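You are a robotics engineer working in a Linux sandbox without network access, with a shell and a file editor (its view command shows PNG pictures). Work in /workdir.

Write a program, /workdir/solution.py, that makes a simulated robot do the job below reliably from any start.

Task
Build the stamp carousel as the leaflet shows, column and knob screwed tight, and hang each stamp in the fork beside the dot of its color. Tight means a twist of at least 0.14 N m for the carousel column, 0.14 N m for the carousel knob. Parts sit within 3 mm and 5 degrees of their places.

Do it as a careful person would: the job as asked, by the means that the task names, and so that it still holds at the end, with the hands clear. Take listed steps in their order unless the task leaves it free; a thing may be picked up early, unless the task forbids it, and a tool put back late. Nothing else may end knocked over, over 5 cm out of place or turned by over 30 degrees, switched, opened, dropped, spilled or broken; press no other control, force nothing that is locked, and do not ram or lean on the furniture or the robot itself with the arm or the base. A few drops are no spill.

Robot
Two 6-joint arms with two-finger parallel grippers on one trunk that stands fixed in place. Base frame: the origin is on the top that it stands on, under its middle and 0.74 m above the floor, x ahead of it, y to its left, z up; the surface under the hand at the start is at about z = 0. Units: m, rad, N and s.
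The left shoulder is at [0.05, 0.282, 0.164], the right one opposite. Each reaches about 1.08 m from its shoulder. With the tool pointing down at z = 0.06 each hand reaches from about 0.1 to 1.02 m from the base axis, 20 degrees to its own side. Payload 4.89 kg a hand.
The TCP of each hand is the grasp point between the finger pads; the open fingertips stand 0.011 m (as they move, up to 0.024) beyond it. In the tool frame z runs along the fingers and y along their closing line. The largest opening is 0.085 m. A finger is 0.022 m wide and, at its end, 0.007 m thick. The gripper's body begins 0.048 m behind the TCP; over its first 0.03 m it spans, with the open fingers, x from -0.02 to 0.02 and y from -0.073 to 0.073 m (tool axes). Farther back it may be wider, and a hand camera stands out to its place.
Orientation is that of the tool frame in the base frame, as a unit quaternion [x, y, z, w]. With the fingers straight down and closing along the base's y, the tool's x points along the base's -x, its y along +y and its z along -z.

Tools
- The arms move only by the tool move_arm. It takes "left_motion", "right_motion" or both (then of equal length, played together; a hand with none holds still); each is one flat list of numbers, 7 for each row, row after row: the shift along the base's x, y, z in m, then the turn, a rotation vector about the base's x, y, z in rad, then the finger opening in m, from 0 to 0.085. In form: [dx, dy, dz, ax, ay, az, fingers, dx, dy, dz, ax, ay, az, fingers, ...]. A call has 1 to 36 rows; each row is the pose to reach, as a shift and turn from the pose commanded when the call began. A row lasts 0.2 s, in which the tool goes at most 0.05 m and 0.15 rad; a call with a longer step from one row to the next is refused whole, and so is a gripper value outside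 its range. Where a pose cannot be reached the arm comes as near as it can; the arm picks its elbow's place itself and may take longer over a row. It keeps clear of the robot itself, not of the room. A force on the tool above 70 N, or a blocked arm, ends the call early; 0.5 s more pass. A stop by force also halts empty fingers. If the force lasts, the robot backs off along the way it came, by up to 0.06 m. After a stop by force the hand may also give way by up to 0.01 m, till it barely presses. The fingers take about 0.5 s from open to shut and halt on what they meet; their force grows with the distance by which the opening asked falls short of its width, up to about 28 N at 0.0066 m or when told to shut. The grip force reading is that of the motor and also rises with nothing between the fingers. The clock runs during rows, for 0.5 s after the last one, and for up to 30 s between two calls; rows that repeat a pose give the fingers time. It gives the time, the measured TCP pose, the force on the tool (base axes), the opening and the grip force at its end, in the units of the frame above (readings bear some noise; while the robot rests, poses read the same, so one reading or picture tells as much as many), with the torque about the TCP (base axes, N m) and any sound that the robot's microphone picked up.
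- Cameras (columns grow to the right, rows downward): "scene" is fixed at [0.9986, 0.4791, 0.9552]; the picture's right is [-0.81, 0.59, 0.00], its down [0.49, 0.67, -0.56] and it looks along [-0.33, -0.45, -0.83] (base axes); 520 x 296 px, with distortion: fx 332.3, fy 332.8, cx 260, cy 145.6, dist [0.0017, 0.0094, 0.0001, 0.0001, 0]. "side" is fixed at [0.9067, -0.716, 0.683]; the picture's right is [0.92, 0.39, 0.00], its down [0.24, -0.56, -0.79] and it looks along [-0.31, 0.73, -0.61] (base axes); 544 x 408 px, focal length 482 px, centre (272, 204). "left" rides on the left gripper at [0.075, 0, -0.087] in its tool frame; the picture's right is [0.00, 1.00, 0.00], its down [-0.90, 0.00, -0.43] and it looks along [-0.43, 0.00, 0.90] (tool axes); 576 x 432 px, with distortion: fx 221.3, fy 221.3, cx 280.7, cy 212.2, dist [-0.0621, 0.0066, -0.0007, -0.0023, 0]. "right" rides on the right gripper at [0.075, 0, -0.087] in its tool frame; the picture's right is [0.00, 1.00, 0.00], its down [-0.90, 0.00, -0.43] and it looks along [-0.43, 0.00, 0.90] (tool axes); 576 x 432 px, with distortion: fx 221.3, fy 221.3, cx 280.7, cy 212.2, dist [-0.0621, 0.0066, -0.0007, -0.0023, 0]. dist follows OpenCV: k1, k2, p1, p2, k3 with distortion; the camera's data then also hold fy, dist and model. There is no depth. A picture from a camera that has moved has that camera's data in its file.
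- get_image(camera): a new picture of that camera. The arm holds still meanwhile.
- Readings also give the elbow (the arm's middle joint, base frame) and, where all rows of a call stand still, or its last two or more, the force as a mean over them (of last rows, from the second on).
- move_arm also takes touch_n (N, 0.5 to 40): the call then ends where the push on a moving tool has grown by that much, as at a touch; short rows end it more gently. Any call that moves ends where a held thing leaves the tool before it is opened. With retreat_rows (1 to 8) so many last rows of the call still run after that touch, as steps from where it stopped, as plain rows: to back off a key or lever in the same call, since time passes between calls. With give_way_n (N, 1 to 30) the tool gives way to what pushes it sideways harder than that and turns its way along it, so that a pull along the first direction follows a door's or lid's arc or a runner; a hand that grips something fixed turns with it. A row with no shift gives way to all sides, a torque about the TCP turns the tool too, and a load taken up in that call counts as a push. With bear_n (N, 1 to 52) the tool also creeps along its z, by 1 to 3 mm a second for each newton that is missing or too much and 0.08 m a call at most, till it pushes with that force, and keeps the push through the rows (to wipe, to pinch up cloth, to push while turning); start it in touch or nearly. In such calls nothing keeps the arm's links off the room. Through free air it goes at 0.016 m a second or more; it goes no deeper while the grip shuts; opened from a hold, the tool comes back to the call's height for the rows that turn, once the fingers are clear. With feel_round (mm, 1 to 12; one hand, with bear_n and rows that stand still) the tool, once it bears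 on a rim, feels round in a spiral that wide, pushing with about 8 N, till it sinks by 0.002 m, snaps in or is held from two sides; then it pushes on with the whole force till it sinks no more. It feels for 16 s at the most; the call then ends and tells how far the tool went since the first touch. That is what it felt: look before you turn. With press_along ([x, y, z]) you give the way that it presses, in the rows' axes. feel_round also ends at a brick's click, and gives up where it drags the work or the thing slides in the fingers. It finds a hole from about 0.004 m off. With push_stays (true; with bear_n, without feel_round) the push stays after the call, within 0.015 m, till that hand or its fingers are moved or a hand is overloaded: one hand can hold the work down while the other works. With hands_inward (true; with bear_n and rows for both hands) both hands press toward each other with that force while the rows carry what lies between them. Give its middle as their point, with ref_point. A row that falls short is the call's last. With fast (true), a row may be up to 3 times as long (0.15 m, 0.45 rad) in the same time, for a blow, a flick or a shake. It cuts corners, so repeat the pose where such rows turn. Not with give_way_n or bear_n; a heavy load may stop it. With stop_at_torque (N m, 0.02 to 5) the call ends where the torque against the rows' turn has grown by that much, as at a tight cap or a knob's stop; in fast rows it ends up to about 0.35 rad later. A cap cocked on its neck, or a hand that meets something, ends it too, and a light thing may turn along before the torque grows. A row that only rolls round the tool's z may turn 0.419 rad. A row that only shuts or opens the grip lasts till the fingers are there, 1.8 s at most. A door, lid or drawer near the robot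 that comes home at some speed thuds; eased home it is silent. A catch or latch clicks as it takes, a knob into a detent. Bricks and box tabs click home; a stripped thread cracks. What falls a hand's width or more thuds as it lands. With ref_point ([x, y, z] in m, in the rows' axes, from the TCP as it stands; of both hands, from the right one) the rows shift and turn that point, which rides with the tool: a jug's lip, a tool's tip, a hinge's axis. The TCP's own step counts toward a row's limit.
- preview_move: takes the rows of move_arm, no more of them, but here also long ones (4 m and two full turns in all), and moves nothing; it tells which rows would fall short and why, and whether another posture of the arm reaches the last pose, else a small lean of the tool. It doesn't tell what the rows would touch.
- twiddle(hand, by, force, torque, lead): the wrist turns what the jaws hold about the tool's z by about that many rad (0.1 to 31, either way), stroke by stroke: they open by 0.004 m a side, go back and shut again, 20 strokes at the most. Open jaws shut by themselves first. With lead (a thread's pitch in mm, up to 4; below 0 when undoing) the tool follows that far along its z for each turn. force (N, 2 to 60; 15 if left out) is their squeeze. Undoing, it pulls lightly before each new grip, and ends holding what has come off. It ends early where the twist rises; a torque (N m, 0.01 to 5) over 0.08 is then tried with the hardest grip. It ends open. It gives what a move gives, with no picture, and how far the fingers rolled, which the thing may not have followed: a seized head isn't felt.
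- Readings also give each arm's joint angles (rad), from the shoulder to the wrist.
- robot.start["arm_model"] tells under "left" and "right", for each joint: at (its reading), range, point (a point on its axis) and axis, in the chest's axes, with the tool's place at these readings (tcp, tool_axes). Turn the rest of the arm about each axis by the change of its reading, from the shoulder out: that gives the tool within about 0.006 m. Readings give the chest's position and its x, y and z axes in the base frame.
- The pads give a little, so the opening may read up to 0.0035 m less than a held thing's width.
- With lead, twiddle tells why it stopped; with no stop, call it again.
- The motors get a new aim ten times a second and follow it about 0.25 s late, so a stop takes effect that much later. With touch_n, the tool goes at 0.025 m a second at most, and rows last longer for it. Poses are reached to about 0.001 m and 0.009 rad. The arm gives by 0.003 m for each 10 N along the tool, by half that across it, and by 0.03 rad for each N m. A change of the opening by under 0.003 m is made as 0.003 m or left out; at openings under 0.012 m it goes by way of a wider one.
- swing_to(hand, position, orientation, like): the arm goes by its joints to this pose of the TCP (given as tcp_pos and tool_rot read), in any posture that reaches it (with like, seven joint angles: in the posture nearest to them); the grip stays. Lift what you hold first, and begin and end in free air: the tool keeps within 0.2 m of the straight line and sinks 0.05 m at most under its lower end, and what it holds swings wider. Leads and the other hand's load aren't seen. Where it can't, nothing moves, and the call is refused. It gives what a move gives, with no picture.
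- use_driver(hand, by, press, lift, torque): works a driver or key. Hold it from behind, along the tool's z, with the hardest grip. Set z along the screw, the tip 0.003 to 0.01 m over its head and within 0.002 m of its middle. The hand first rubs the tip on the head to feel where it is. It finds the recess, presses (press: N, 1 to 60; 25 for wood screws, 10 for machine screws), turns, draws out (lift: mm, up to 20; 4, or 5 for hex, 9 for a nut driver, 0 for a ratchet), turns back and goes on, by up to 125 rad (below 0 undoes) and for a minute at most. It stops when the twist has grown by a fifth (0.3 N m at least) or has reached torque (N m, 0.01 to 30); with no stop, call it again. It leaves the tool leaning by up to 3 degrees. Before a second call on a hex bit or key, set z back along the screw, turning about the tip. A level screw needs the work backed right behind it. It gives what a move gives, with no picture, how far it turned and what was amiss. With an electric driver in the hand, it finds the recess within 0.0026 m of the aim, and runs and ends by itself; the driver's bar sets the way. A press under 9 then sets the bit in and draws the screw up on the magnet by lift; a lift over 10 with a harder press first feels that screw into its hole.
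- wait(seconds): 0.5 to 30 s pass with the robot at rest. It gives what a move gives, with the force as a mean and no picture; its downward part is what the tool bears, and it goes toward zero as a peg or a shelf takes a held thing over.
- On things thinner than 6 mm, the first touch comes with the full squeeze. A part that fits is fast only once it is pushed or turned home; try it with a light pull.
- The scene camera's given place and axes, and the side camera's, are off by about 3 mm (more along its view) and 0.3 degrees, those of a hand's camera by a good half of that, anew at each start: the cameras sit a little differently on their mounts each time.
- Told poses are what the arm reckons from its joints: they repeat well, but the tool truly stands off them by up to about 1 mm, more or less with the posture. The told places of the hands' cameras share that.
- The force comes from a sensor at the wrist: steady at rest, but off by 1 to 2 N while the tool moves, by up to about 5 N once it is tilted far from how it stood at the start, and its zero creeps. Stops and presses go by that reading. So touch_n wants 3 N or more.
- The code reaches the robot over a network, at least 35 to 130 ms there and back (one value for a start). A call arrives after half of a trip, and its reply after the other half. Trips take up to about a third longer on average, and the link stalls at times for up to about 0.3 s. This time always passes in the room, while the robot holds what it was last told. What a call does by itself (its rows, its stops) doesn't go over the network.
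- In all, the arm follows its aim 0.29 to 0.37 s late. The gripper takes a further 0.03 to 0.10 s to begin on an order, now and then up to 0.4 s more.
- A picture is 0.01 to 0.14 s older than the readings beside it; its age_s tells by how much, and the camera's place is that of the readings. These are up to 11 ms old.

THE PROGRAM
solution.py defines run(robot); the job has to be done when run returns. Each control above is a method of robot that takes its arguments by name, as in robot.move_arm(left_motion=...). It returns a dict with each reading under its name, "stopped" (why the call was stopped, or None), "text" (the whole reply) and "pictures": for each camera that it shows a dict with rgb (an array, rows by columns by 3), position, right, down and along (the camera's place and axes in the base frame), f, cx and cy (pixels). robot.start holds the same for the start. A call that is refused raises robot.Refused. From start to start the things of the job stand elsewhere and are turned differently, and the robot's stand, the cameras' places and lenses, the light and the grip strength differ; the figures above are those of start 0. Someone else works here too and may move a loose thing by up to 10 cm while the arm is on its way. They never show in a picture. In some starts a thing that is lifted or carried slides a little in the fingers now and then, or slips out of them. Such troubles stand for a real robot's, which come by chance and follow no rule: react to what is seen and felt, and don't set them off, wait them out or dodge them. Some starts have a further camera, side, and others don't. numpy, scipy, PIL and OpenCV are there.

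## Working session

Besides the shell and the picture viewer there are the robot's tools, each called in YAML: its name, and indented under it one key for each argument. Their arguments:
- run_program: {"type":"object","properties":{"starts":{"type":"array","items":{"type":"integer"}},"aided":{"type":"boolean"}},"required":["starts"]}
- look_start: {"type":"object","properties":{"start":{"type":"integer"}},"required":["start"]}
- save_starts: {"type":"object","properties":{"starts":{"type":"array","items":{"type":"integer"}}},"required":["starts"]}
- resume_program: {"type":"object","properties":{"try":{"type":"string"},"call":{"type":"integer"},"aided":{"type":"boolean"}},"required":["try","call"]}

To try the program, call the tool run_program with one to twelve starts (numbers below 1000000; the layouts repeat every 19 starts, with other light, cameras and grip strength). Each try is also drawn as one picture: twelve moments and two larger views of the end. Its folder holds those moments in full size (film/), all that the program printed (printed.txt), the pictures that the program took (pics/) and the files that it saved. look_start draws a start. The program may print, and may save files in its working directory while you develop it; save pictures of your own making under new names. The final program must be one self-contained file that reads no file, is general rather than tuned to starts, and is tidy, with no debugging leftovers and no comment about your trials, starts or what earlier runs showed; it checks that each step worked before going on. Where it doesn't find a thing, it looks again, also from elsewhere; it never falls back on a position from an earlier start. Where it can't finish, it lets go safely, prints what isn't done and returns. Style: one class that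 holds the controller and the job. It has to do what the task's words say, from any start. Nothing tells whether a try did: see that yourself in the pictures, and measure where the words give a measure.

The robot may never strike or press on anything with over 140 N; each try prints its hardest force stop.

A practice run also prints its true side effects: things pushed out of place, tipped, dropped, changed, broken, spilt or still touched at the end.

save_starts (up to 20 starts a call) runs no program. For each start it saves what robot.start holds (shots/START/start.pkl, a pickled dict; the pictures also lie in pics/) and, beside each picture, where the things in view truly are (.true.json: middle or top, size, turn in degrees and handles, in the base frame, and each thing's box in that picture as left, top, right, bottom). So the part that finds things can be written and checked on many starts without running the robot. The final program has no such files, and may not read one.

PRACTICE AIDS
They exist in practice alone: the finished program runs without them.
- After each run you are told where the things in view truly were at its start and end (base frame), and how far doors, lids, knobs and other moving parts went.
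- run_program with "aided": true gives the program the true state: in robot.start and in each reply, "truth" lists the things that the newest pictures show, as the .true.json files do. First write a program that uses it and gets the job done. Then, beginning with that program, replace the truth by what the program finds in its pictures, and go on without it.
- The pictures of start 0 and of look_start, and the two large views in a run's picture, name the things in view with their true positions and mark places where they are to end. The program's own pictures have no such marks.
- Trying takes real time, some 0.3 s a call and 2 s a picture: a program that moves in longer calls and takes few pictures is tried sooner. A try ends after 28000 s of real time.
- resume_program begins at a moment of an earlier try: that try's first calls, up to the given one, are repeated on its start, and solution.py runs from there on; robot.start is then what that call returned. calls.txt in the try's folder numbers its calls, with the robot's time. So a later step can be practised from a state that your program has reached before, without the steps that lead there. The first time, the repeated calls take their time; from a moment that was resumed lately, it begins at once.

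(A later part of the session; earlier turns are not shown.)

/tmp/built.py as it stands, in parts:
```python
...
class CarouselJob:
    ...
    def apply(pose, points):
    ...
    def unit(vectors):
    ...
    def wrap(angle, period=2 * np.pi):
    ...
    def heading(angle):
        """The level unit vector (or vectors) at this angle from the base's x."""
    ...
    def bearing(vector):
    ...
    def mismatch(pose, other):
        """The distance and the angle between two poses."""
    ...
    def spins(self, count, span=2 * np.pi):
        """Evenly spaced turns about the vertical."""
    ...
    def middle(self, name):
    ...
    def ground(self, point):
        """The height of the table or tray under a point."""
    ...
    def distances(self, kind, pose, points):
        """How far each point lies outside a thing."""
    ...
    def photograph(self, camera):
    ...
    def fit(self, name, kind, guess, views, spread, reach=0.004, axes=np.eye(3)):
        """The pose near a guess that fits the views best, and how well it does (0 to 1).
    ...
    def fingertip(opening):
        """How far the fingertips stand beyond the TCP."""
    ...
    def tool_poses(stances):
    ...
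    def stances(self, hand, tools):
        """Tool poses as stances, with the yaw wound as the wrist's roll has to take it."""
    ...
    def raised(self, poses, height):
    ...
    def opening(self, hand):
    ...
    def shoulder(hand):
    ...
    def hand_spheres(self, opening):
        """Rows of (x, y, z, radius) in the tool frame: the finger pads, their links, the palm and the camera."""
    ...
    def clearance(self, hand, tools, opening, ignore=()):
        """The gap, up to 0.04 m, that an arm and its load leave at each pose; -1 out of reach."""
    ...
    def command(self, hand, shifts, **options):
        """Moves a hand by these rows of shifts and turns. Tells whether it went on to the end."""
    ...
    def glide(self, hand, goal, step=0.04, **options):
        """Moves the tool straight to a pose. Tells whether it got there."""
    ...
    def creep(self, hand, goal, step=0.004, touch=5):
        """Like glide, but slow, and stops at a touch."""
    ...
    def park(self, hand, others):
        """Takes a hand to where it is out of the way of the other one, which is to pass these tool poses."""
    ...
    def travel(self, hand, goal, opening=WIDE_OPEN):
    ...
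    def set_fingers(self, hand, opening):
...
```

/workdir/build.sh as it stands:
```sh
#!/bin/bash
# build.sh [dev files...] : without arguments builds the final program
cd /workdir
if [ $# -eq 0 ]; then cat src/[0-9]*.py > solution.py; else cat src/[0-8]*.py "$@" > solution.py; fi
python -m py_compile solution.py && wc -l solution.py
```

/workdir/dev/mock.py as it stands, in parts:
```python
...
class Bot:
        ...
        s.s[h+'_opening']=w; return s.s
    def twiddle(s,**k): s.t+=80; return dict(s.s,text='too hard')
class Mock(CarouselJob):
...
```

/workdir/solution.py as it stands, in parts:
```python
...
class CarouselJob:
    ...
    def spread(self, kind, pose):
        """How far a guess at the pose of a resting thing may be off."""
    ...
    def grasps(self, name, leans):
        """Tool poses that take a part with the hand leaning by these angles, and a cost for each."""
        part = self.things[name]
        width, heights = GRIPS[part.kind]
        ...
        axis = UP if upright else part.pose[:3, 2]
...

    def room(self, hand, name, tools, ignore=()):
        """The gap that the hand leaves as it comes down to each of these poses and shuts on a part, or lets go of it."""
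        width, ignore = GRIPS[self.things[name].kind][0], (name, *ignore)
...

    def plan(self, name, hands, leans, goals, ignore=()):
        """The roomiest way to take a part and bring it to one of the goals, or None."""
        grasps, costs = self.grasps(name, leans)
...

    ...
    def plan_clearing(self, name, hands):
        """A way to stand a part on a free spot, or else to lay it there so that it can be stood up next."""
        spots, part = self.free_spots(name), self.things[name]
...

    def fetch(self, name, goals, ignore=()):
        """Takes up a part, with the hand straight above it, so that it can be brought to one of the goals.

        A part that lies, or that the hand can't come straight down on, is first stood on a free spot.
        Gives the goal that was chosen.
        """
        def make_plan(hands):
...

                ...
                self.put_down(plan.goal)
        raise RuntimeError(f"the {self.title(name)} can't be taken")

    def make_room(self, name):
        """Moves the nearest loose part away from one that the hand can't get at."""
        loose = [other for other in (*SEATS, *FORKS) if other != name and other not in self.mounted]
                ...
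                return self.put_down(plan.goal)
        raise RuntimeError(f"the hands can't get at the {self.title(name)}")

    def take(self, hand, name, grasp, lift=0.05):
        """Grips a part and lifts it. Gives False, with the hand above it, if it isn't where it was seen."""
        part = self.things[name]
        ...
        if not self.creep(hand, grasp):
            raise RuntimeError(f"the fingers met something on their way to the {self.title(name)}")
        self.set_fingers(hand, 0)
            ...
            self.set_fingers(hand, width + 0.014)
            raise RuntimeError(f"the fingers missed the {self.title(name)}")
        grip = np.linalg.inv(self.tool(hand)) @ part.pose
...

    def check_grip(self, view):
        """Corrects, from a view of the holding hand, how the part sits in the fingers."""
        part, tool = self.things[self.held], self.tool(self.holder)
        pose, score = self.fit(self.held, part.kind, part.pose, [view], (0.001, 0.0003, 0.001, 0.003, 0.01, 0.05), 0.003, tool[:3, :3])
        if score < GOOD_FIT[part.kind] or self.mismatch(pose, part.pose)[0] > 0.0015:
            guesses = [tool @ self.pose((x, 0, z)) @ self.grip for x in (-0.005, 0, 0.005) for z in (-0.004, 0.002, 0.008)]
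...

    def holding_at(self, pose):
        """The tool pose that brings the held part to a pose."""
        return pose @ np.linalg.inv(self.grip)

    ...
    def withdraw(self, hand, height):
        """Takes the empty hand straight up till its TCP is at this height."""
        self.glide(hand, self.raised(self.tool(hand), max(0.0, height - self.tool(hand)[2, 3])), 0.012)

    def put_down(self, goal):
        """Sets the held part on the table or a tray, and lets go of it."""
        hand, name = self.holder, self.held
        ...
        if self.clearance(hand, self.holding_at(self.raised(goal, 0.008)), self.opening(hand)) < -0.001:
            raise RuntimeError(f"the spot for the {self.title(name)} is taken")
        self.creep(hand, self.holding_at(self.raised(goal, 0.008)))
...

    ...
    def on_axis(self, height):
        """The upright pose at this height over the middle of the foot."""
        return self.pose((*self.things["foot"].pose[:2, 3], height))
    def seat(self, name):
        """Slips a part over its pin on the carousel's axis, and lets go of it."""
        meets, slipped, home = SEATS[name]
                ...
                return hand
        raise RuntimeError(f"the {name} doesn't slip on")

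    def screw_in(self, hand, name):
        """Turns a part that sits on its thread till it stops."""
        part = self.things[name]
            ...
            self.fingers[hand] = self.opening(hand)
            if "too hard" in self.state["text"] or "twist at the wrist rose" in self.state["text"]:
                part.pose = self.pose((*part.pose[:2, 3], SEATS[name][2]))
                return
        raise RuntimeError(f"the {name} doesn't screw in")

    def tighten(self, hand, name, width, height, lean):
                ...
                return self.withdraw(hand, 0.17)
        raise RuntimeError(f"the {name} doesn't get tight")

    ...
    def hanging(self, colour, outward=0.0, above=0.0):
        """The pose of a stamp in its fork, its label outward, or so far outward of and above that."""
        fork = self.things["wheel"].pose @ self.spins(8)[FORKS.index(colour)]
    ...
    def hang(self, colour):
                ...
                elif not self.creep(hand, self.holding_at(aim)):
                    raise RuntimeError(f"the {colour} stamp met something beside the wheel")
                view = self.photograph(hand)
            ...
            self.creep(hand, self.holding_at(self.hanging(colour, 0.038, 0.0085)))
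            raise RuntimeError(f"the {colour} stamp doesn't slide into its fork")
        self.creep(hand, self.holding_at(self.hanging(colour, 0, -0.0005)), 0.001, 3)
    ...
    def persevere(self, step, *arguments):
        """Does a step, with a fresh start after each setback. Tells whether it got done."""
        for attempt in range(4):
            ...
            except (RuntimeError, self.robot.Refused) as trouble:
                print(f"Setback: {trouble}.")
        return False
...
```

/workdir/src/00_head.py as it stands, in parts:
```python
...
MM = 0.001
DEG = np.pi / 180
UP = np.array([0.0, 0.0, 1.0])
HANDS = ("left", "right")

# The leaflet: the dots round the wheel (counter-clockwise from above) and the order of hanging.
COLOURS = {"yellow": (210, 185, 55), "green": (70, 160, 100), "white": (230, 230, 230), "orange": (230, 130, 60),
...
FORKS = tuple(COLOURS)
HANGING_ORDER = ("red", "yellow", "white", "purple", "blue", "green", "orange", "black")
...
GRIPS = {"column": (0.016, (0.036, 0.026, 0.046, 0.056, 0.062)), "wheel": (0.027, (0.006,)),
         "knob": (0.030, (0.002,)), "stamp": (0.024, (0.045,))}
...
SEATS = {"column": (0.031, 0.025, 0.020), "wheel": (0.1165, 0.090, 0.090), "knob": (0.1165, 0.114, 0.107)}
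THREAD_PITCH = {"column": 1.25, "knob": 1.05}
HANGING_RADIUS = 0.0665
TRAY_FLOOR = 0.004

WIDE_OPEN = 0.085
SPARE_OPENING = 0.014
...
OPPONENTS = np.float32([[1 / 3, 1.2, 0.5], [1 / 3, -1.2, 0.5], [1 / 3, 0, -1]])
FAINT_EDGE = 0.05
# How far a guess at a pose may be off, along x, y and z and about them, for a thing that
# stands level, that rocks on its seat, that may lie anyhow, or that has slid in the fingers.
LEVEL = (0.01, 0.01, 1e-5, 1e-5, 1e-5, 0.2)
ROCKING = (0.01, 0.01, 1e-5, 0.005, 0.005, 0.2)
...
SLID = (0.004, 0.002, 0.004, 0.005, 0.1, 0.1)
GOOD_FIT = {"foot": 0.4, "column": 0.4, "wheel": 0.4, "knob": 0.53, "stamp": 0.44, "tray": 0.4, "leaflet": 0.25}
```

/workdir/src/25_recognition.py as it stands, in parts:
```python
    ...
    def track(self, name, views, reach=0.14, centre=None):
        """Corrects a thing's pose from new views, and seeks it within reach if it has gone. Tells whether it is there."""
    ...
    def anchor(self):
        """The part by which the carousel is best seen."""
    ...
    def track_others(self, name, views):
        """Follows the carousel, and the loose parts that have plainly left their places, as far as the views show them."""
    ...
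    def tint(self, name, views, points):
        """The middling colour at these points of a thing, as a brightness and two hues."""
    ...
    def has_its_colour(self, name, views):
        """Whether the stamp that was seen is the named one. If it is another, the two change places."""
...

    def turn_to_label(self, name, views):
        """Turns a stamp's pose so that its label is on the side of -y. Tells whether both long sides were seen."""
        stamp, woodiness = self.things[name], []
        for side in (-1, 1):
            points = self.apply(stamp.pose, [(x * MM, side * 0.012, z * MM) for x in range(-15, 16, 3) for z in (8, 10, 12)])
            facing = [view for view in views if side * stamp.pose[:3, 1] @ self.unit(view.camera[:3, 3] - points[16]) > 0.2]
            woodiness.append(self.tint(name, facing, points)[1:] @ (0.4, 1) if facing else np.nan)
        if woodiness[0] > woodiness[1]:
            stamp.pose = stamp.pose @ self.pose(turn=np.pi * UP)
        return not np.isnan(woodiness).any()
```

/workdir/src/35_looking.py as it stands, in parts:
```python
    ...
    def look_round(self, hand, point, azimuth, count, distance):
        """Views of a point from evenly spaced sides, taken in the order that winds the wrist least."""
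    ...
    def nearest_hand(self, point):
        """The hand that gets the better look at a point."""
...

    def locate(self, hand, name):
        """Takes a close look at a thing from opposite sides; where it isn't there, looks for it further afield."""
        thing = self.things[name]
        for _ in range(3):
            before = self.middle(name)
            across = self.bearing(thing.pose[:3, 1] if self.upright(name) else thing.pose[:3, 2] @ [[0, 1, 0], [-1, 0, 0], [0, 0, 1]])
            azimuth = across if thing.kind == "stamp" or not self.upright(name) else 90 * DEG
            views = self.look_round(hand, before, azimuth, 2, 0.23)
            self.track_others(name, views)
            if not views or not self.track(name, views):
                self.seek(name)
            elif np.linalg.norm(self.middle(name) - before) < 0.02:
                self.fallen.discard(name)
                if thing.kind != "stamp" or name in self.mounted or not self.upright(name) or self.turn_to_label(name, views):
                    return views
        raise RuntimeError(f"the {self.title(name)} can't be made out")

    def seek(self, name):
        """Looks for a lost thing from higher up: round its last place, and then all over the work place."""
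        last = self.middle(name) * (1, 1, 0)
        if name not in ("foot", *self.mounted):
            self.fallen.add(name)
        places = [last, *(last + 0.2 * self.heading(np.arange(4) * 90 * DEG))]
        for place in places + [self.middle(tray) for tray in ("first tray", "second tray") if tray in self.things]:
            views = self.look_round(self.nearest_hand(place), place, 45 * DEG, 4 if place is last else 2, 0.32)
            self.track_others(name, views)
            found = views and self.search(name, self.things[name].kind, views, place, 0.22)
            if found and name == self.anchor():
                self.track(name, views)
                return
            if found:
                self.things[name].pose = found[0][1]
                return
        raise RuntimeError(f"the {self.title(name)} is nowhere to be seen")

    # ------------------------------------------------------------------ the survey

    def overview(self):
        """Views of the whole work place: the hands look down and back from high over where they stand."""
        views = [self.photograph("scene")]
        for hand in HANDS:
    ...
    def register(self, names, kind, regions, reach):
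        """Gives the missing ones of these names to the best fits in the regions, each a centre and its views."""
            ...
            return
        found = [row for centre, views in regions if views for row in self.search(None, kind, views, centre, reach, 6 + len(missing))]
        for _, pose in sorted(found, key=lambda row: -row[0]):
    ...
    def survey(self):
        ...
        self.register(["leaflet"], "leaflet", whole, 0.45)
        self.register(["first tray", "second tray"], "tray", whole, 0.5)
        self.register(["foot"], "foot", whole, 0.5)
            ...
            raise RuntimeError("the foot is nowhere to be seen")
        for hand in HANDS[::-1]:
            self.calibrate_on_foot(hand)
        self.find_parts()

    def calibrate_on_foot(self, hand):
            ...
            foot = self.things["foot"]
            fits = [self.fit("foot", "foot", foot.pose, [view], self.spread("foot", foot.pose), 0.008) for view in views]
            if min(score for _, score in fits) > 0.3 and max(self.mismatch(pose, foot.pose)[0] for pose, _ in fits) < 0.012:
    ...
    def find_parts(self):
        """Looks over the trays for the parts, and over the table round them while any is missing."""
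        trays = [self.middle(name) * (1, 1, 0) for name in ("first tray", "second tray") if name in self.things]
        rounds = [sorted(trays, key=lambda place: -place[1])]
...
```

```bash
cd /workdir && python - <<'E'
def sub(f,a,b,n=1):
    s=open(f).read(); assert s.count(a)>=1,(f,a); open(f,'w').write(s.replace(a,b) if n==0 else s.replace(a,b,n))
def between(f,a,b,new):
    s=open(f).read(); i=s.index(a); k=s.index(b,i) if b else len(s); open(f,'w').write(s[:i]+new+s[k:])
R='src/25_recognition.py'
between(R,'    def turn_to_label',None,'''    def turn_to_label(self, name, views):
        """Turns a stamp's pose so that its label is on the side of -y. Tells whether both long sides were seen."""
        stamp, sides = self.things[name], []
        for side in (-1, 1):
            points = self.apply(stamp.pose, [(x * MM, side * 0.0112, z * MM) for x in range(-15, 16, 3) for z in (8, 10, 12)])
            facing = [view for view in views if side * stamp.pose[:3, 1] @ self.unit(view.camera[:3, 3] - points[16]) > 0.2]
            sides.append(self.tint(name, facing, points)[1:] @ WOOD_HUE if facing else np.nan)
        top = self.apply(stamp.pose, [(x * MM, y * MM, 0.018) for x in (-18, -15, 15, 18) for y in (-7, 0, 7)])
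        undecided = self.tint(name, views, top)[1:] @ WOOD_HUE + 0.09
        if np.argmin(np.where(np.isnan(sides), undecided, sides)):
            stamp.pose = stamp.pose @ self.pose(turn=np.pi * UP)
        return not np.isnan(sides).any()
''')
sub('src/00_head.py','FAINT_EDGE = 0.05\n','WOOD_HUE = (0.4, 1)\nFAINT_EDGE = 0.05\n')
L='src/35_looking.py'
between(L,'    def locate(','    # ------------------------------------------------------------------ the survey','''    def locate(self, hand, name):
        """Takes a close look at a thing from opposite sides; where it isn't there, looks for it further afield."""
        for count in (2, 2, 4, 6, 6):
            pose, before = self.things[name].pose, self.middle(name)
            if not self.upright(name):
                azimuth = self.bearing(pose[:3, 2]) + 90 * DEG
            else:
                azimuth = self.bearing(pose[:3, 1]) if name in FORKS else 90 * DEG
            views = self.look_round(hand, before, azimuth, count, 0.23)
            self.track_others(name, views)
            if not views or not self.track(name, views):
                self.seek(name)
                continue
            sure = np.linalg.norm(self.middle(name) - before) < 0.02
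            if name in FORKS and name not in self.mounted:
                sure = self.has_its_colour(name, views) and sure
                sure = sure and (not self.upright(name) or self.turn_to_label(name, views) or count > 4)
            if sure:
                self.lost.discard(name)
                return
        raise RuntimeError(f"the {self.title(name)} can't be made out")

    def seek(self, name):
        """Looks for a lost thing from higher up: round its last place, and then all over the work place."""
        last = self.middle(name) * (1, 1, 0)
        others = [self.middle(other) * (1, 1, 0) for other in (*TRAYS, "foot") if other in self.things]
        for place in (last, *(last + 0.2 * self.heading(np.arange(4) * 90 * DEG)), *others):
            views = self.look_round(self.nearest_hand(place), place, 45 * DEG, 4 if place is last else 2, 0.32)
            if not views:
                continue
            self.track_others(name, views)
            if name in FORKS and name in self.mounted:
                if self.track(name, views):
                    return
                self.mounted.remove(name)
            if name not in ("foot", *self.mounted):
                self.lost.add(name)
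            if self.track(name, views, 0.22, place):
                return
        raise RuntimeError(f"the {self.title(name)} is nowhere to be seen")

''')
sub(L,'self.register(["first tray", "second tray"], "tray", whole, 0.5)','self.register(TRAYS, "tray", whole, 0.5)')
sub(L,'for name in ("first tray", "second tray") if name in self.things]','for name in TRAYS if name in self.things]')
sub(L,'''        for hand in HANDS[::-1]:
            self.calibrate_on_foot(hand)
''','''        for hand in HANDS[::-1]:
            if hand not in self.mount_error:
                self.calibrate_on_foot(hand)
''')
sub(L,'self.spread("foot", foot.pose)','LEVEL')
sub(L,'reach, 6 + len(missing))]','reach, 10 + len(missing))]')
sub('src/00_head.py','HANDS = ("left", "right")\n','HANDS = ("left", "right")\nTRAYS = ("first tray", "second tray")\n')
E
cat > src/40_handling.py <<'E'

    # ------------------------------------------------------------------ taking and putting down

    def grasps(self, name, leans):
        """Tool poses that take a part with the hand leaning by these angles, and a cost for each."""
        part = self.things[name]
        width, heights = GRIPS[part.kind]
        tip, upright = self.fingertip(width), self.upright(name)
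        pads = self.hand_spheres(width + SPARE_OPENING)[:12]
        axis = UP if upright else part.pose[:3, 2]
        yaws = self.bearing(part.pose[:3, 1]) + np.arange(24) * 15 * DEG if upright else self.bearing(axis) + np.array([0, np.pi])
        tools, costs = [], []
        for yaw, lean, (rank, height) in itertools.product(yaws, np.array(leans) * DEG, enumerate(heights[:1] if upright else heights)):
            tool = self.tool_poses((0, 0, 0, yaw, lean, 0))
            corners = self.apply(tool, [(-0.011, 0, tip), (0.011, 0, tip)])
            on_axis = self.apply(tool, (-0.009 * np.clip(lean / (35 * DEG), -1, 1) if upright else 0, 0, tip))
            beyond = ((on_axis - corners) @ axis).max() if upright else 0
            tool[:3, 3] = self.apply(part.pose, (0, 0, height + beyond)) - on_axis
            tool[2, 3] += 0 if upright else np.clip(self.ground(tool[:3, 3]) + 0.0025 - tool[2, 3] - corners[:, 2].min(), -0.008, 0.003)
            if upright or (self.distances(part.kind, part.pose, self.apply(tool, pads[:, :3])) - pads[:, 3]).min() > 0.002:
                tools.append(tool)
                costs.append(0.1 * rank + (abs(lean) if upright else 0))
        return np.reshape(tools, (-1, 4, 4)), np.array(costs)

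    def room(self, hand, name, tools, ignore=()):
        """The gap that the hand leaves as it comes down to each of these poses and shuts on a part, or lets go of it."""
        width, ignore = GRIPS[self.things[name].kind][0], (name, *ignore)
        way = np.array([self.raised(tools, height) for height in (0, 0.012, 0.03, 0.06, 0.1)])
        return np.minimum(self.clearance(hand, way, width + SPARE_OPENING, ignore).min(0), self.clearance(hand, tools, width, ignore))

    def plan(self, name, hands, leans, goals, ignore=()):
        """The roomiest way to take a part and bring it to one of the goals, or None."""
        grasps, costs = self.grasps(name, leans)
        if not len(grasps) or not len(goals):
            return None
        grips = np.linalg.inv(grasps) @ self.things[name].pose
        if name in FORKS and len(goals) == 1:
            costs = costs + 0.6 * abs(grips[:, 0, 0]) + 0.2 * (grips[:, 0, 1] < 0)
        best = None
        for hand in hands:
            gaps = self.room(hand, name, grasps, ignore if name in self.mounted else ())
            cost = costs + np.linalg.norm(self.middle(name) - self.shoulder(hand)) + 0.008 / np.clip(gaps, 0.001, 0.012)
            for index in [index for index in np.argsort(cost) if gaps[index] > 0.001][:16]:
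                if best and cost[index] + 0.008 / 0.012 >= best.cost:
                    break
                places = goals @ np.linalg.inv(grips[index])
                place_gaps = self.room(hand, name, places, ignore)
                winding = abs(self.stances(hand, places)[:, 3] - self.stances(hand, grasps[index])[3])
                total = np.where(place_gaps > 0.001, cost[index] + 0.008 / np.clip(place_gaps, 0.001, 0.012) + 0.01 * winding, np.inf)
                if total.min() < (best.cost if best else np.inf):
                    best = SimpleNamespace(cost=total.min(), hand=hand, grasp=grasps[index], goal=goals[total.argmin()])
        return best

    def free_spots(self, name, footprint):
        """Upright poses on the level among the things of the job, where a part of this radius is clear of all else."""
        corners = [self.apply(thing.pose, self.shapes[thing.kind].hull) for thing in self.things.values() if thing.kind not in GRIPS]
        table = cv2.convexHull(np.vstack([*corners, np.zeros(3)])[:, :2].astype(np.float32))
        spots = self.middle("foot") * (1, 1, 0) + [(x, y, 0) for x, y in itertools.product(np.arange(-0.45, 0.45, 0.015), repeat=2)]
        spots = spots[[cv2.pointPolygonTest(table, (x, y), True) > footprint for x, y, _ in spots]]
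        spots[:, 2] = [self.ground(spot) for spot in spots]
        gaps = np.full(len(spots), 0.06)
        for other, thing in self.things.items():
            if other != name:
                gap = np.min([self.distances(thing.kind, thing.pose, spots + z * UP) for z in (0.004, 0.05, 0.09)], 0) - footprint
                gaps = np.minimum(gaps, np.where(gap > 0.01, 0.06, gap) if thing.kind == "tray" else gap)
        spots = spots[gaps > 0.01][np.argsort((0.05 * np.linalg.norm(spots - self.middle(name), axis=1) - gaps)[gaps > 0.01])]
        chosen, above = [], self.raised(self.spins(4) @ self.tool_poses(np.zeros(6)), GRIPS[self.things[name].kind][1][0] + 0.024)
        while len(spots) and len(chosen) < 8:
            reachable = max(self.room(hand, name, self.pose(spots[0]) @ above).max() for hand in HANDS) > 0.01
            chosen += [spots[0]] * int(reachable)
            spots = spots[np.linalg.norm(spots - spots[0], axis=1) > (0.05 if reachable else 0.025)]
        return np.reshape([self.pose(spot) @ spin for spot in chosen for spin in self.spins(8)], (-1, 4, 4))

    def plan_clearing(self, name, hands):
        """A way to stand a part on a free spot, or else to lay it there so that it can be stood up next."""
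        part = self.things[name]
        shape = self.shapes[part.kind]
        spots = self.free_spots(name, np.linalg.norm(shape.points[:, :2], axis=1).max())
        if self.upright(name):
            return self.plan(name, hands, (0, 15, -15, 30, -30, 45), spots)
        plan = self.plan(name, hands, (45, 38, 52, 60), spots)
        if plan:
            return plan
        lying = self.free_spots(name, shape.radius) @ self.pose(-self.middle(name) * (1, 1, 0) - self.ground(self.middle(name)) * UP)
        grasps, _ = self.grasps(name, (45,))
        following = lying[:, None] @ grasps[grasps[:, :3, 2] @ part.pose[:3, 2] < 0]
        if following.size:
            gaps = np.max([self.room(hand, name, following).max(1) for hand in HANDS], 0)
            lying = lying[gaps >= min(gaps.max(), 0.008)]
        return self.plan(name, hands, (0, 20, -20, 40), lying @ part.pose)

    def fetch(self, name, goals, ignore=()):
        """Takes up a part, with the hand straight above it, so that it can be brought to one of the goals.

        A part that lies, or that the hand can't come straight down on, is first stood on a free spot.
        Gives the goal that was chosen.
        """
        def make_plan():
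            direct = self.plan(name, HANDS, (0,), goals(), ignore) if self.upright(name) else None
            return direct, direct or self.plan_clearing(name, HANDS)

        for _ in range(7):
            plan = None if name in self.lost else make_plan()[1]
            hand = plan.hand if plan else self.nearest_hand(self.middle(name))
            self.locate(hand, name)
            direct, plan = make_plan()
            if plan is None:
                self.make_room(name)
            elif plan.hand == hand and self.take(hand, name, plan.grasp):
                if direct:
                    return plan.goal
                self.put_down(plan.goal)
        raise RuntimeError(f"the {self.title(name)} can't be taken")

    def make_room(self, name):
        """Moves the nearest loose part away from one that the hand can't get at."""
        loose = [other for other in (*SEATS, *FORKS) if other != name and other not in self.mounted]
        for other in sorted(loose, key=lambda other: np.linalg.norm(self.middle(other) - self.middle(name)))[:2]:
            plan = self.plan_clearing(other, HANDS)
            if plan:
                self.locate(plan.hand, other)
                plan = self.plan_clearing(other, [plan.hand])
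            if plan and self.take(plan.hand, other, plan.grasp):
                return self.put_down(plan.goal)
        raise RuntimeError(f"the hands can't get at the {self.title(name)}")

    def take(self, hand, name, grasp, lift=0.05):
        """Grips a part and lifts it. Gives False, with the hand above it, if it isn't where it was seen."""
        part = self.things[name]
        width = GRIPS[part.kind][0]
        top = self.apply(part.pose, self.shapes[part.kind].hull)[:, 2].max()
        self.travel(hand, self.raised(grasp, top + 0.045 - grasp[2, 3]), width + SPARE_OPENING)
        pose, score = self.fit(name, part.kind, part.pose, [self.photograph(hand)], LEVEL)
        shift = self.apply(pose, self.shapes[part.kind].middle) - self.middle(name)
        if score < 0.65 * GOOD_FIT[part.kind] or np.linalg.norm(shift) > 0.005:
            return False
        sideways = self.pose(shift @ grasp[:3, 1] * grasp[:3, 1])
        part.pose = sideways @ part.pose
        if not self.creep(hand, sideways @ grasp):
            raise RuntimeError(f"the fingers met something on their way to the {self.title(name)}")
        self.set_fingers(hand, 0)
        if abs(self.opening(hand) - width) > 0.004:
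            self.set_fingers(hand, max(width, self.opening(hand)) + SPARE_OPENING)
            raise RuntimeError(f"the fingers missed the {self.title(name)}")
        self.held, self.holder, self.taken_from = name, hand, part.pose
        self.grip = np.linalg.inv(self.tool(hand)) @ part.pose
        self.creep(hand, self.raised(self.tool(hand), lift), touch=10)
        return True

    def check_grip(self, view):
        """Corrects, from a view of the holding hand, how the part sits in the fingers.

        The fingers' play lets it stand a little to a side; any other change counts only where the view is plain about it.
        """
        part, tool = self.things[self.held], self.tool(self.holder)
        shifted = np.array(ROCKING) * (1, 1, 1, 1, 1, 1e-4)
        pose, score = self.fit(self.held, part.kind, part.pose, [view], shifted)
        guesses = [self.pose(x * tool[:3, 0] + z * tool[:3, 2]) @ part.pose for x in (-0.005, 0, 0.005) for z in (-0.003, 0.003, 0.009)]
        fits = [self.fit(self.held, part.kind, guess, [view], SLID, axes=tool[:3, :3]) for guess in guesses]
        pose, score = max([(pose, score + (0.15 if score > 0.5 else 0.1)), *fits], key=lambda row: row[1])
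        if score > GOOD_FIT[part.kind]:
            part.pose, self.grip = pose, np.linalg.inv(tool) @ pose

    def holding_at(self, pose):
        """The tool pose that brings the held part to a pose."""
        return pose @ np.linalg.inv(self.grip)

    def let_go(self, spare=SPARE_OPENING):
        """Opens the fingers round the held part. Gives the hand."""
        hand = self.holder
        self.held = self.holder = None
        self.set_fingers(hand, self.opening(hand) + spare)
        return hand

    def withdraw(self, hand, height):
        """Takes the empty hand straight up till its TCP is at this height."""
        if self.tool(hand)[2, 3] < height - 0.002:
            self.glide(hand, self.raised(self.tool(hand), height - self.tool(hand)[2, 3]), 0.012)

    def put_down(self, goal):
        """Sets the held part on the table or a tray, and lets go of it."""
        hand, name = self.holder, self.held
        self.travel(hand, self.holding_at(self.raised(goal, 0.04)))
        view = self.photograph(hand)
        self.check_grip(view)
        self.track_others(name, [view])
        if self.clearance(hand, self.holding_at(self.raised(goal, 0.008)), self.opening(hand), TRAYS) < -0.002:
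            raise RuntimeError(f"the spot for the {self.title(name)} is taken")
        self.creep(hand, self.holding_at(self.raised(goal, 0.012)))
        self.creep(hand, self.holding_at(self.raised(goal, -0.012)), 0.001, 4)
        self.things[name].pose = goal
        self.withdraw(self.let_go(), 0.15)
E
cat > src/50_job.py <<'E'

    # ------------------------------------------------------------------ the carousel

    def on_axis(self, height):
        """The upright pose at this height over the middle of the foot."""
        return self.pose((*self.things["foot"].pose[:2, 3], height))

    def hover(self, hand, aim, opening=WIDE_OPEN):
        """Brings a hand to a pose by the carousel, and looks how that stands. `aim` gives the pose anew after each look."""
        for _ in range(4):
            goal = aim()
            self.travel(hand, goal, opening)
            view = self.photograph(hand)
            if hand == self.holder:
                self.check_grip(view)
            if not self.track(self.anchor(), [view]):
                raise RuntimeError("the carousel isn't where it was")
            distance, angle = self.mismatch(goal, aim())
            if distance < 0.006 and angle < 6 * DEG:
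                return
        raise RuntimeError("the carousel doesn't stand still")

    def turn_about_axis(self, hand, angle, **options):
        """Turns a hand clockwise about the carousel's axis. Tells whether it went on to the end."""
        centre = (self.on_axis(0) - self.tool(hand))[:3, 3] * (1, 1, 0)
        return self.command(hand, np.outer(np.arange(1, 21) / 20, (0, 0, 0, 0, 0, -angle)), ref_point=centre.tolist(), **options)

    def thread_holds(self):
        """Gives the held part a turn under a light push, and tells whether it then stands a light pull."""
        self.turn_about_axis(self.holder, 0.8, bear_n=3)
        before = self.tool(self.holder)
        self.creep(self.holder, self.raised(before, 0.007), 0.0005, 3)
        return (self.tool(self.holder) - before)[2, 3] < 0.004

    def seat(self, name):
        """Slips a part over its pin on the carousel's axis, and lets go of it."""
        meets, slipped, _ = SEATS[name]
        goal = self.fetch(name, lambda: self.on_axis(slipped) @ self.spins(8), ("foot", *self.mounted))
        hand, part = self.holder, self.things[name]
        spin = self.pose(turn=self.bearing(goal[:3, 0]) * UP)
        for _ in range(3):
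            self.hover(hand, lambda: self.holding_at(self.on_axis(meets + 0.03) @ spin))
            self.glide(hand, self.holding_at(self.on_axis(meets + 0.015) @ spin), 0.01)
            self.creep(hand, self.holding_at(self.on_axis(slipped - 0.005) @ spin), 0.001, 4)
            for _ in range(1 if name in THREAD_PITCH else 3):
                if part.pose[2, 3] > slipped + 0.001:
                    self.command(hand, np.zeros((2, 6)), bear_n=8, feel_round=4)
                    self.creep(hand, self.raised(self.tool(hand), slipped - 0.005 - part.pose[2, 3]), 0.001, 4)
            if self.thread_holds() if name in THREAD_PITCH else part.pose[2, 3] < meets - 0.012:
                part.pose = self.pose((*self.on_axis(0)[:2, 3], slipped), self.bearing(part.pose[:3, 0]) * UP)
                self.mounted.append(name)
                return self.withdraw(self.let_go(), 0.17)
            self.creep(hand, self.raised(self.tool(hand), meets + 0.03 - part.pose[2, 3]), touch=8)
        raise RuntimeError(f"the {name} doesn't slip on")

    def reach_round(self, name, width, height, lean):
        """Brings open fingers down round a mounted part, to a height where it is so wide, with room to turn it. Gives the hand."""
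        grasp = self.tool_poses((0, 0, 0, 0, lean, 0))
        grasp[:3, 3] = (self.things[name].pose[2, 3] + height) * UP - self.apply(grasp, (-0.011 * np.sign(lean), 0, self.fingertip(width)))
        grasps, merits = self.spins(36) @ grasp, []
        for hand in HANDS:
            gaps = self.room(hand, name, self.on_axis(0) @ grasps, ("foot", *self.mounted))
            gaps = np.min([np.roll(gaps, ahead) for ahead in range(-1, 6)], 0)
            winding = abs(self.stances(hand, self.on_axis(0) @ grasps)[:, 3] - self.stances(hand, self.tool(hand))[3])
            merits.append(np.minimum(gaps, 0.02) - 0.001 * winding - 0.01 * (hand in self.parked))
        which, spin = np.unravel_index(np.argmax(merits), np.shape(merits))
        hand, grasp = HANDS[which], grasps[spin]
        self.hover(hand, lambda: self.on_axis(0.175 - grasp[2, 3]) @ grasp, width + SPARE_OPENING)
        if not self.creep(hand, self.on_axis(0) @ grasp):
            raise RuntimeError(f"the fingers met something on their way to the {name}")
        return hand

    def screw_in(self, name):
        """Turns a part that sits on its thread till it stops."""
        part, home = self.things[name], SEATS[name][2]
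        hand = self.reach_round(name, GRIPS[name][0], GRIPS[name][1][0], 0)
        for _ in range(5):
            before = self.tool(hand)
            self.state = self.robot.twiddle(hand=hand, by=18, force=20, torque=0.1, lead=THREAD_PITCH[name])
            self.fingers[hand] = self.opening(hand)
            part.pose[2, 3] = max(home, part.pose[2, 3] + (self.tool(hand) - before)[2, 3])
            if "too hard" in self.state["text"] or "twist at the wrist rose" in self.state["text"]:
                part.pose[2, 3] = home
                return self.withdraw(hand, 0.17)
        raise RuntimeError(f"the {name} doesn't screw in")

    def tighten(self, name):
        """Takes a screwed-in part where it is widest, and turns it till it is well past tight."""
        width, height, lean = TIGHTENING_GRIPS[name]
        for torque in (0.23, 0.23, 0.2, 0.18):
            hand = self.reach_round(name, width, height, lean)
            self.set_fingers(hand, 0)
            gripped = abs(self.opening(hand) - width) < 0.004
            tight = gripped and not self.turn_about_axis(hand, 40 * DEG, stop_at_torque=torque)
            self.set_fingers(hand, width + SPARE_OPENING)
            self.withdraw(hand, 0.17)
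            if tight:
                return
        raise RuntimeError(f"the {name} doesn't get tight")

    def mount(self, name):
        if name not in self.mounted:
            self.seat(name)
        if name in THREAD_PITCH:
            self.screw_in(name)
            self.tighten(name)

    # ------------------------------------------------------------------ the stamps

    def hanging(self, colour, outward=0.0, above=0.0):
        """The pose of a stamp in its fork, its label outward, or so far outward of and above that."""
        fork = self.things["wheel"].pose @ self.spins(8)[FORKS.index(colour)]
        return self.pose(self.apply(fork, (HANGING_RADIUS + outward, 0, 0)) + (above - 0.037) * UP, (self.bearing(fork[:3, 0]) + 90 * DEG) * UP)

    def hangs_well(self, colour, leeway):
        """Whether a stamp is in its place, within this share of what the job allows."""
        pose, wanted = self.things[colour].pose, self.hanging(colour, -0.0005)
        offset = self.middle(colour) - self.apply(wanted, self.shapes["stamp"].middle)
        twist = self.wrap(self.bearing(pose[:3, 0]) - self.bearing(wanted[:3, 0]))
        return np.linalg.norm(offset * (1, 1, 0.5)) < leeway * 3 * MM and abs(twist) < leeway * 5 * DEG and pose[2, 2] > np.cos(5 * DEG)

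    def slide_in(self, colour):
        """Fetches a stamp and slides it into its fork from outside, over the lips."""
        self.fetch(colour, lambda: self.hanging(colour)[None], ("wheel",))
        hand = self.holder
        self.hover(hand, lambda: self.holding_at(self.hanging(colour, 0.038, 0.05)))
        for _ in range(3):
            if not self.creep(hand, self.holding_at(self.hanging(colour, 0.038, OVER_THE_LIPS))):
                raise RuntimeError(f"the {colour} stamp met something beside the wheel")
            self.hover(hand, lambda: self.holding_at(self.hanging(colour, 0.038, OVER_THE_LIPS)))
            self.glide(hand, self.holding_at(self.hanging(colour, 0.030, OVER_THE_LIPS)), 0.004)
            self.mounted.append(colour)
            if self.creep(hand, self.holding_at(self.hanging(colour, 0, OVER_THE_LIPS)), 0.002, 4):
                return
            self.mounted.remove(colour)
        self.creep(hand, self.holding_at(self.hanging(colour, 0.038, OVER_THE_LIPS)))
        raise RuntimeError(f"the {colour} stamp doesn't slide into its fork")

    def set_right(self, hand, colour):
        """Lifts a stamp in its fork and brings it over its place."""
        plan = self.plan(colour, [hand], (0,), self.hanging(colour)[None], ("wheel",))
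        if plan and self.take(hand, colour, plan.grasp, 0.008):
            self.check_grip(self.photograph(hand))
            self.creep(hand, self.holding_at(self.hanging(colour, 0, 0.008)), 0.001, 4)

    def lower_into_fork(self):
        self.creep(self.holder, self.holding_at(self.hanging(self.held, 0, -0.001)), 0.001, 3)
        self.things[self.held].pose = self.hanging(self.held)
        self.withdraw(self.let_go(0.010), 0.17)

    def hang(self, colour, leeway=0.65):
        """Hangs a stamp in its fork, and sets it right till it is seen to hang well."""
        hand = self.nearest_hand(self.hanging(colour)[:3, 3])
        for attempt in range(4):
            if colour not in self.mounted:
                self.slide_in(colour)
            if self.held:
                hand = self.holder
                self.lower_into_fork()
            self.locate(hand, colour)
            if colour in self.mounted:
                if self.hangs_well(colour, leeway + 0.1 * attempt):
                    return
                self.set_right(hand, colour)
        raise RuntimeError(f"the {colour} stamp doesn't hang well")

    def inspect(self):
        """Looks at the finished carousel from all round, and sees to any stamp that has shifted."""
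        axis = self.on_axis(0.09)[:3, 3]
        hand = self.nearest_hand(axis)
        self.locate(hand, "wheel")
        views = self.look_round(hand, axis, self.bearing(self.things["wheel"].pose[:3, 0]), 8, 0.23)
        self.track("wheel", views)
        amiss = [colour for colour in HANGING_ORDER if not (self.track(colour, views) and self.hangs_well(colour, 0.8))]
        for colour in amiss:
            self.hang(colour, 0.8)

    # ------------------------------------------------------------------ the whole job

    @staticmethod
    def title(name):
        return name + " stamp" if name in FORKS else name

    def empty_hands(self):
        """Sets a held part down where there is room, and brings the hands back into free air."""
        name, hand = self.held, self.holder
        if name in self.mounted:
            self.lower_into_fork()
        elif name:
            self.creep(hand, self.raised(self.tool(hand), 0.03), touch=8)
            spots = np.array([*self.free_spots(name, np.linalg.norm(self.shapes[self.things[name].kind].points[:, :2], axis=1).max()), self.taken_from])
            gaps = self.clearance(hand, self.holding_at(self.raised(spots, 0.02)), self.opening(hand))
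            winding = abs(self.stances(hand, self.holding_at(spots))[:, 3] - self.stances(hand, self.tool(hand))[3])
            self.put_down(spots[np.argmax(np.minimum(gaps, 0.015) - 0.0005 * winding)])
        for hand in HANDS:
            self.withdraw(hand, 0.18)

    def recover(self):
        self.empty_hands()
        if self.tints:
            self.locate(self.nearest_hand(self.middle("foot")), self.anchor())

    def persevere(self, step, *arguments):
        """Does a step, with a fresh start after each setback. Tells whether it got done."""
        for attempt in range(7):
            try:
                if attempt:
                    self.recover()
                step(*arguments)
                return True
            except (RuntimeError, self.robot.Refused) as trouble:
                print(f"Setback: {trouble}.")
        return False

    def stand_clear(self):
        self.empty_hands()
        for hand, other in (HANDS, HANDS[::-1]):
            if hand not in self.parked:
                self.park(hand, self.tool(other)[None])

    def work(self):
        steps = {"finding the parts": (self.survey,)}
        steps.update({f"mounting the {name}": (self.mount, name) for name in SEATS})
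        steps.update({f"hanging the {colour} stamp": (self.hang, colour) for colour in HANGING_ORDER})
        steps["the last check"] = (self.inspect,)
        undone = list(itertools.dropwhile(lambda title: self.persevere(*steps[title]), steps))
        try:
            self.stand_clear()
        except (RuntimeError, self.robot.Refused) as trouble:
            print(f"Setback: {trouble}.")
            if self.held:
                self.creep(self.holder, self.raised(self.tool(self.holder), -self.tool(self.holder)[2, 3]))
                self.withdraw(self.let_go(), 0.18)
        print(f"Not done: {', '.join(undone)}." if undone else "The carousel is built and all stamps hang in their forks.")
E
python - <<'E'
f='/workdir/src/00_head.py'; s=open(f).read()
s=s.replace('HANGING_RADIUS = 0.0665\n','''# Where the fingers take a part to tighten it: its width there, the fingertips' height and the hand's lean.
TIGHTENING_GRIPS = {"column": (0.028, 0.0025, -32 * DEG), "knob": (0.030, 0.003, 0)}
HANGING_RADIUS = 0.0665
OVER_THE_LIPS = 0.012
''')
open(f,'w').write(s)
E
./build.sh; ls /tmp/LF.pkl dev/known.pkl
```

```text
1455 solution.py
/tmp/LF.pklls: cannot access 'dev/known.pkl': No such file or directory
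```

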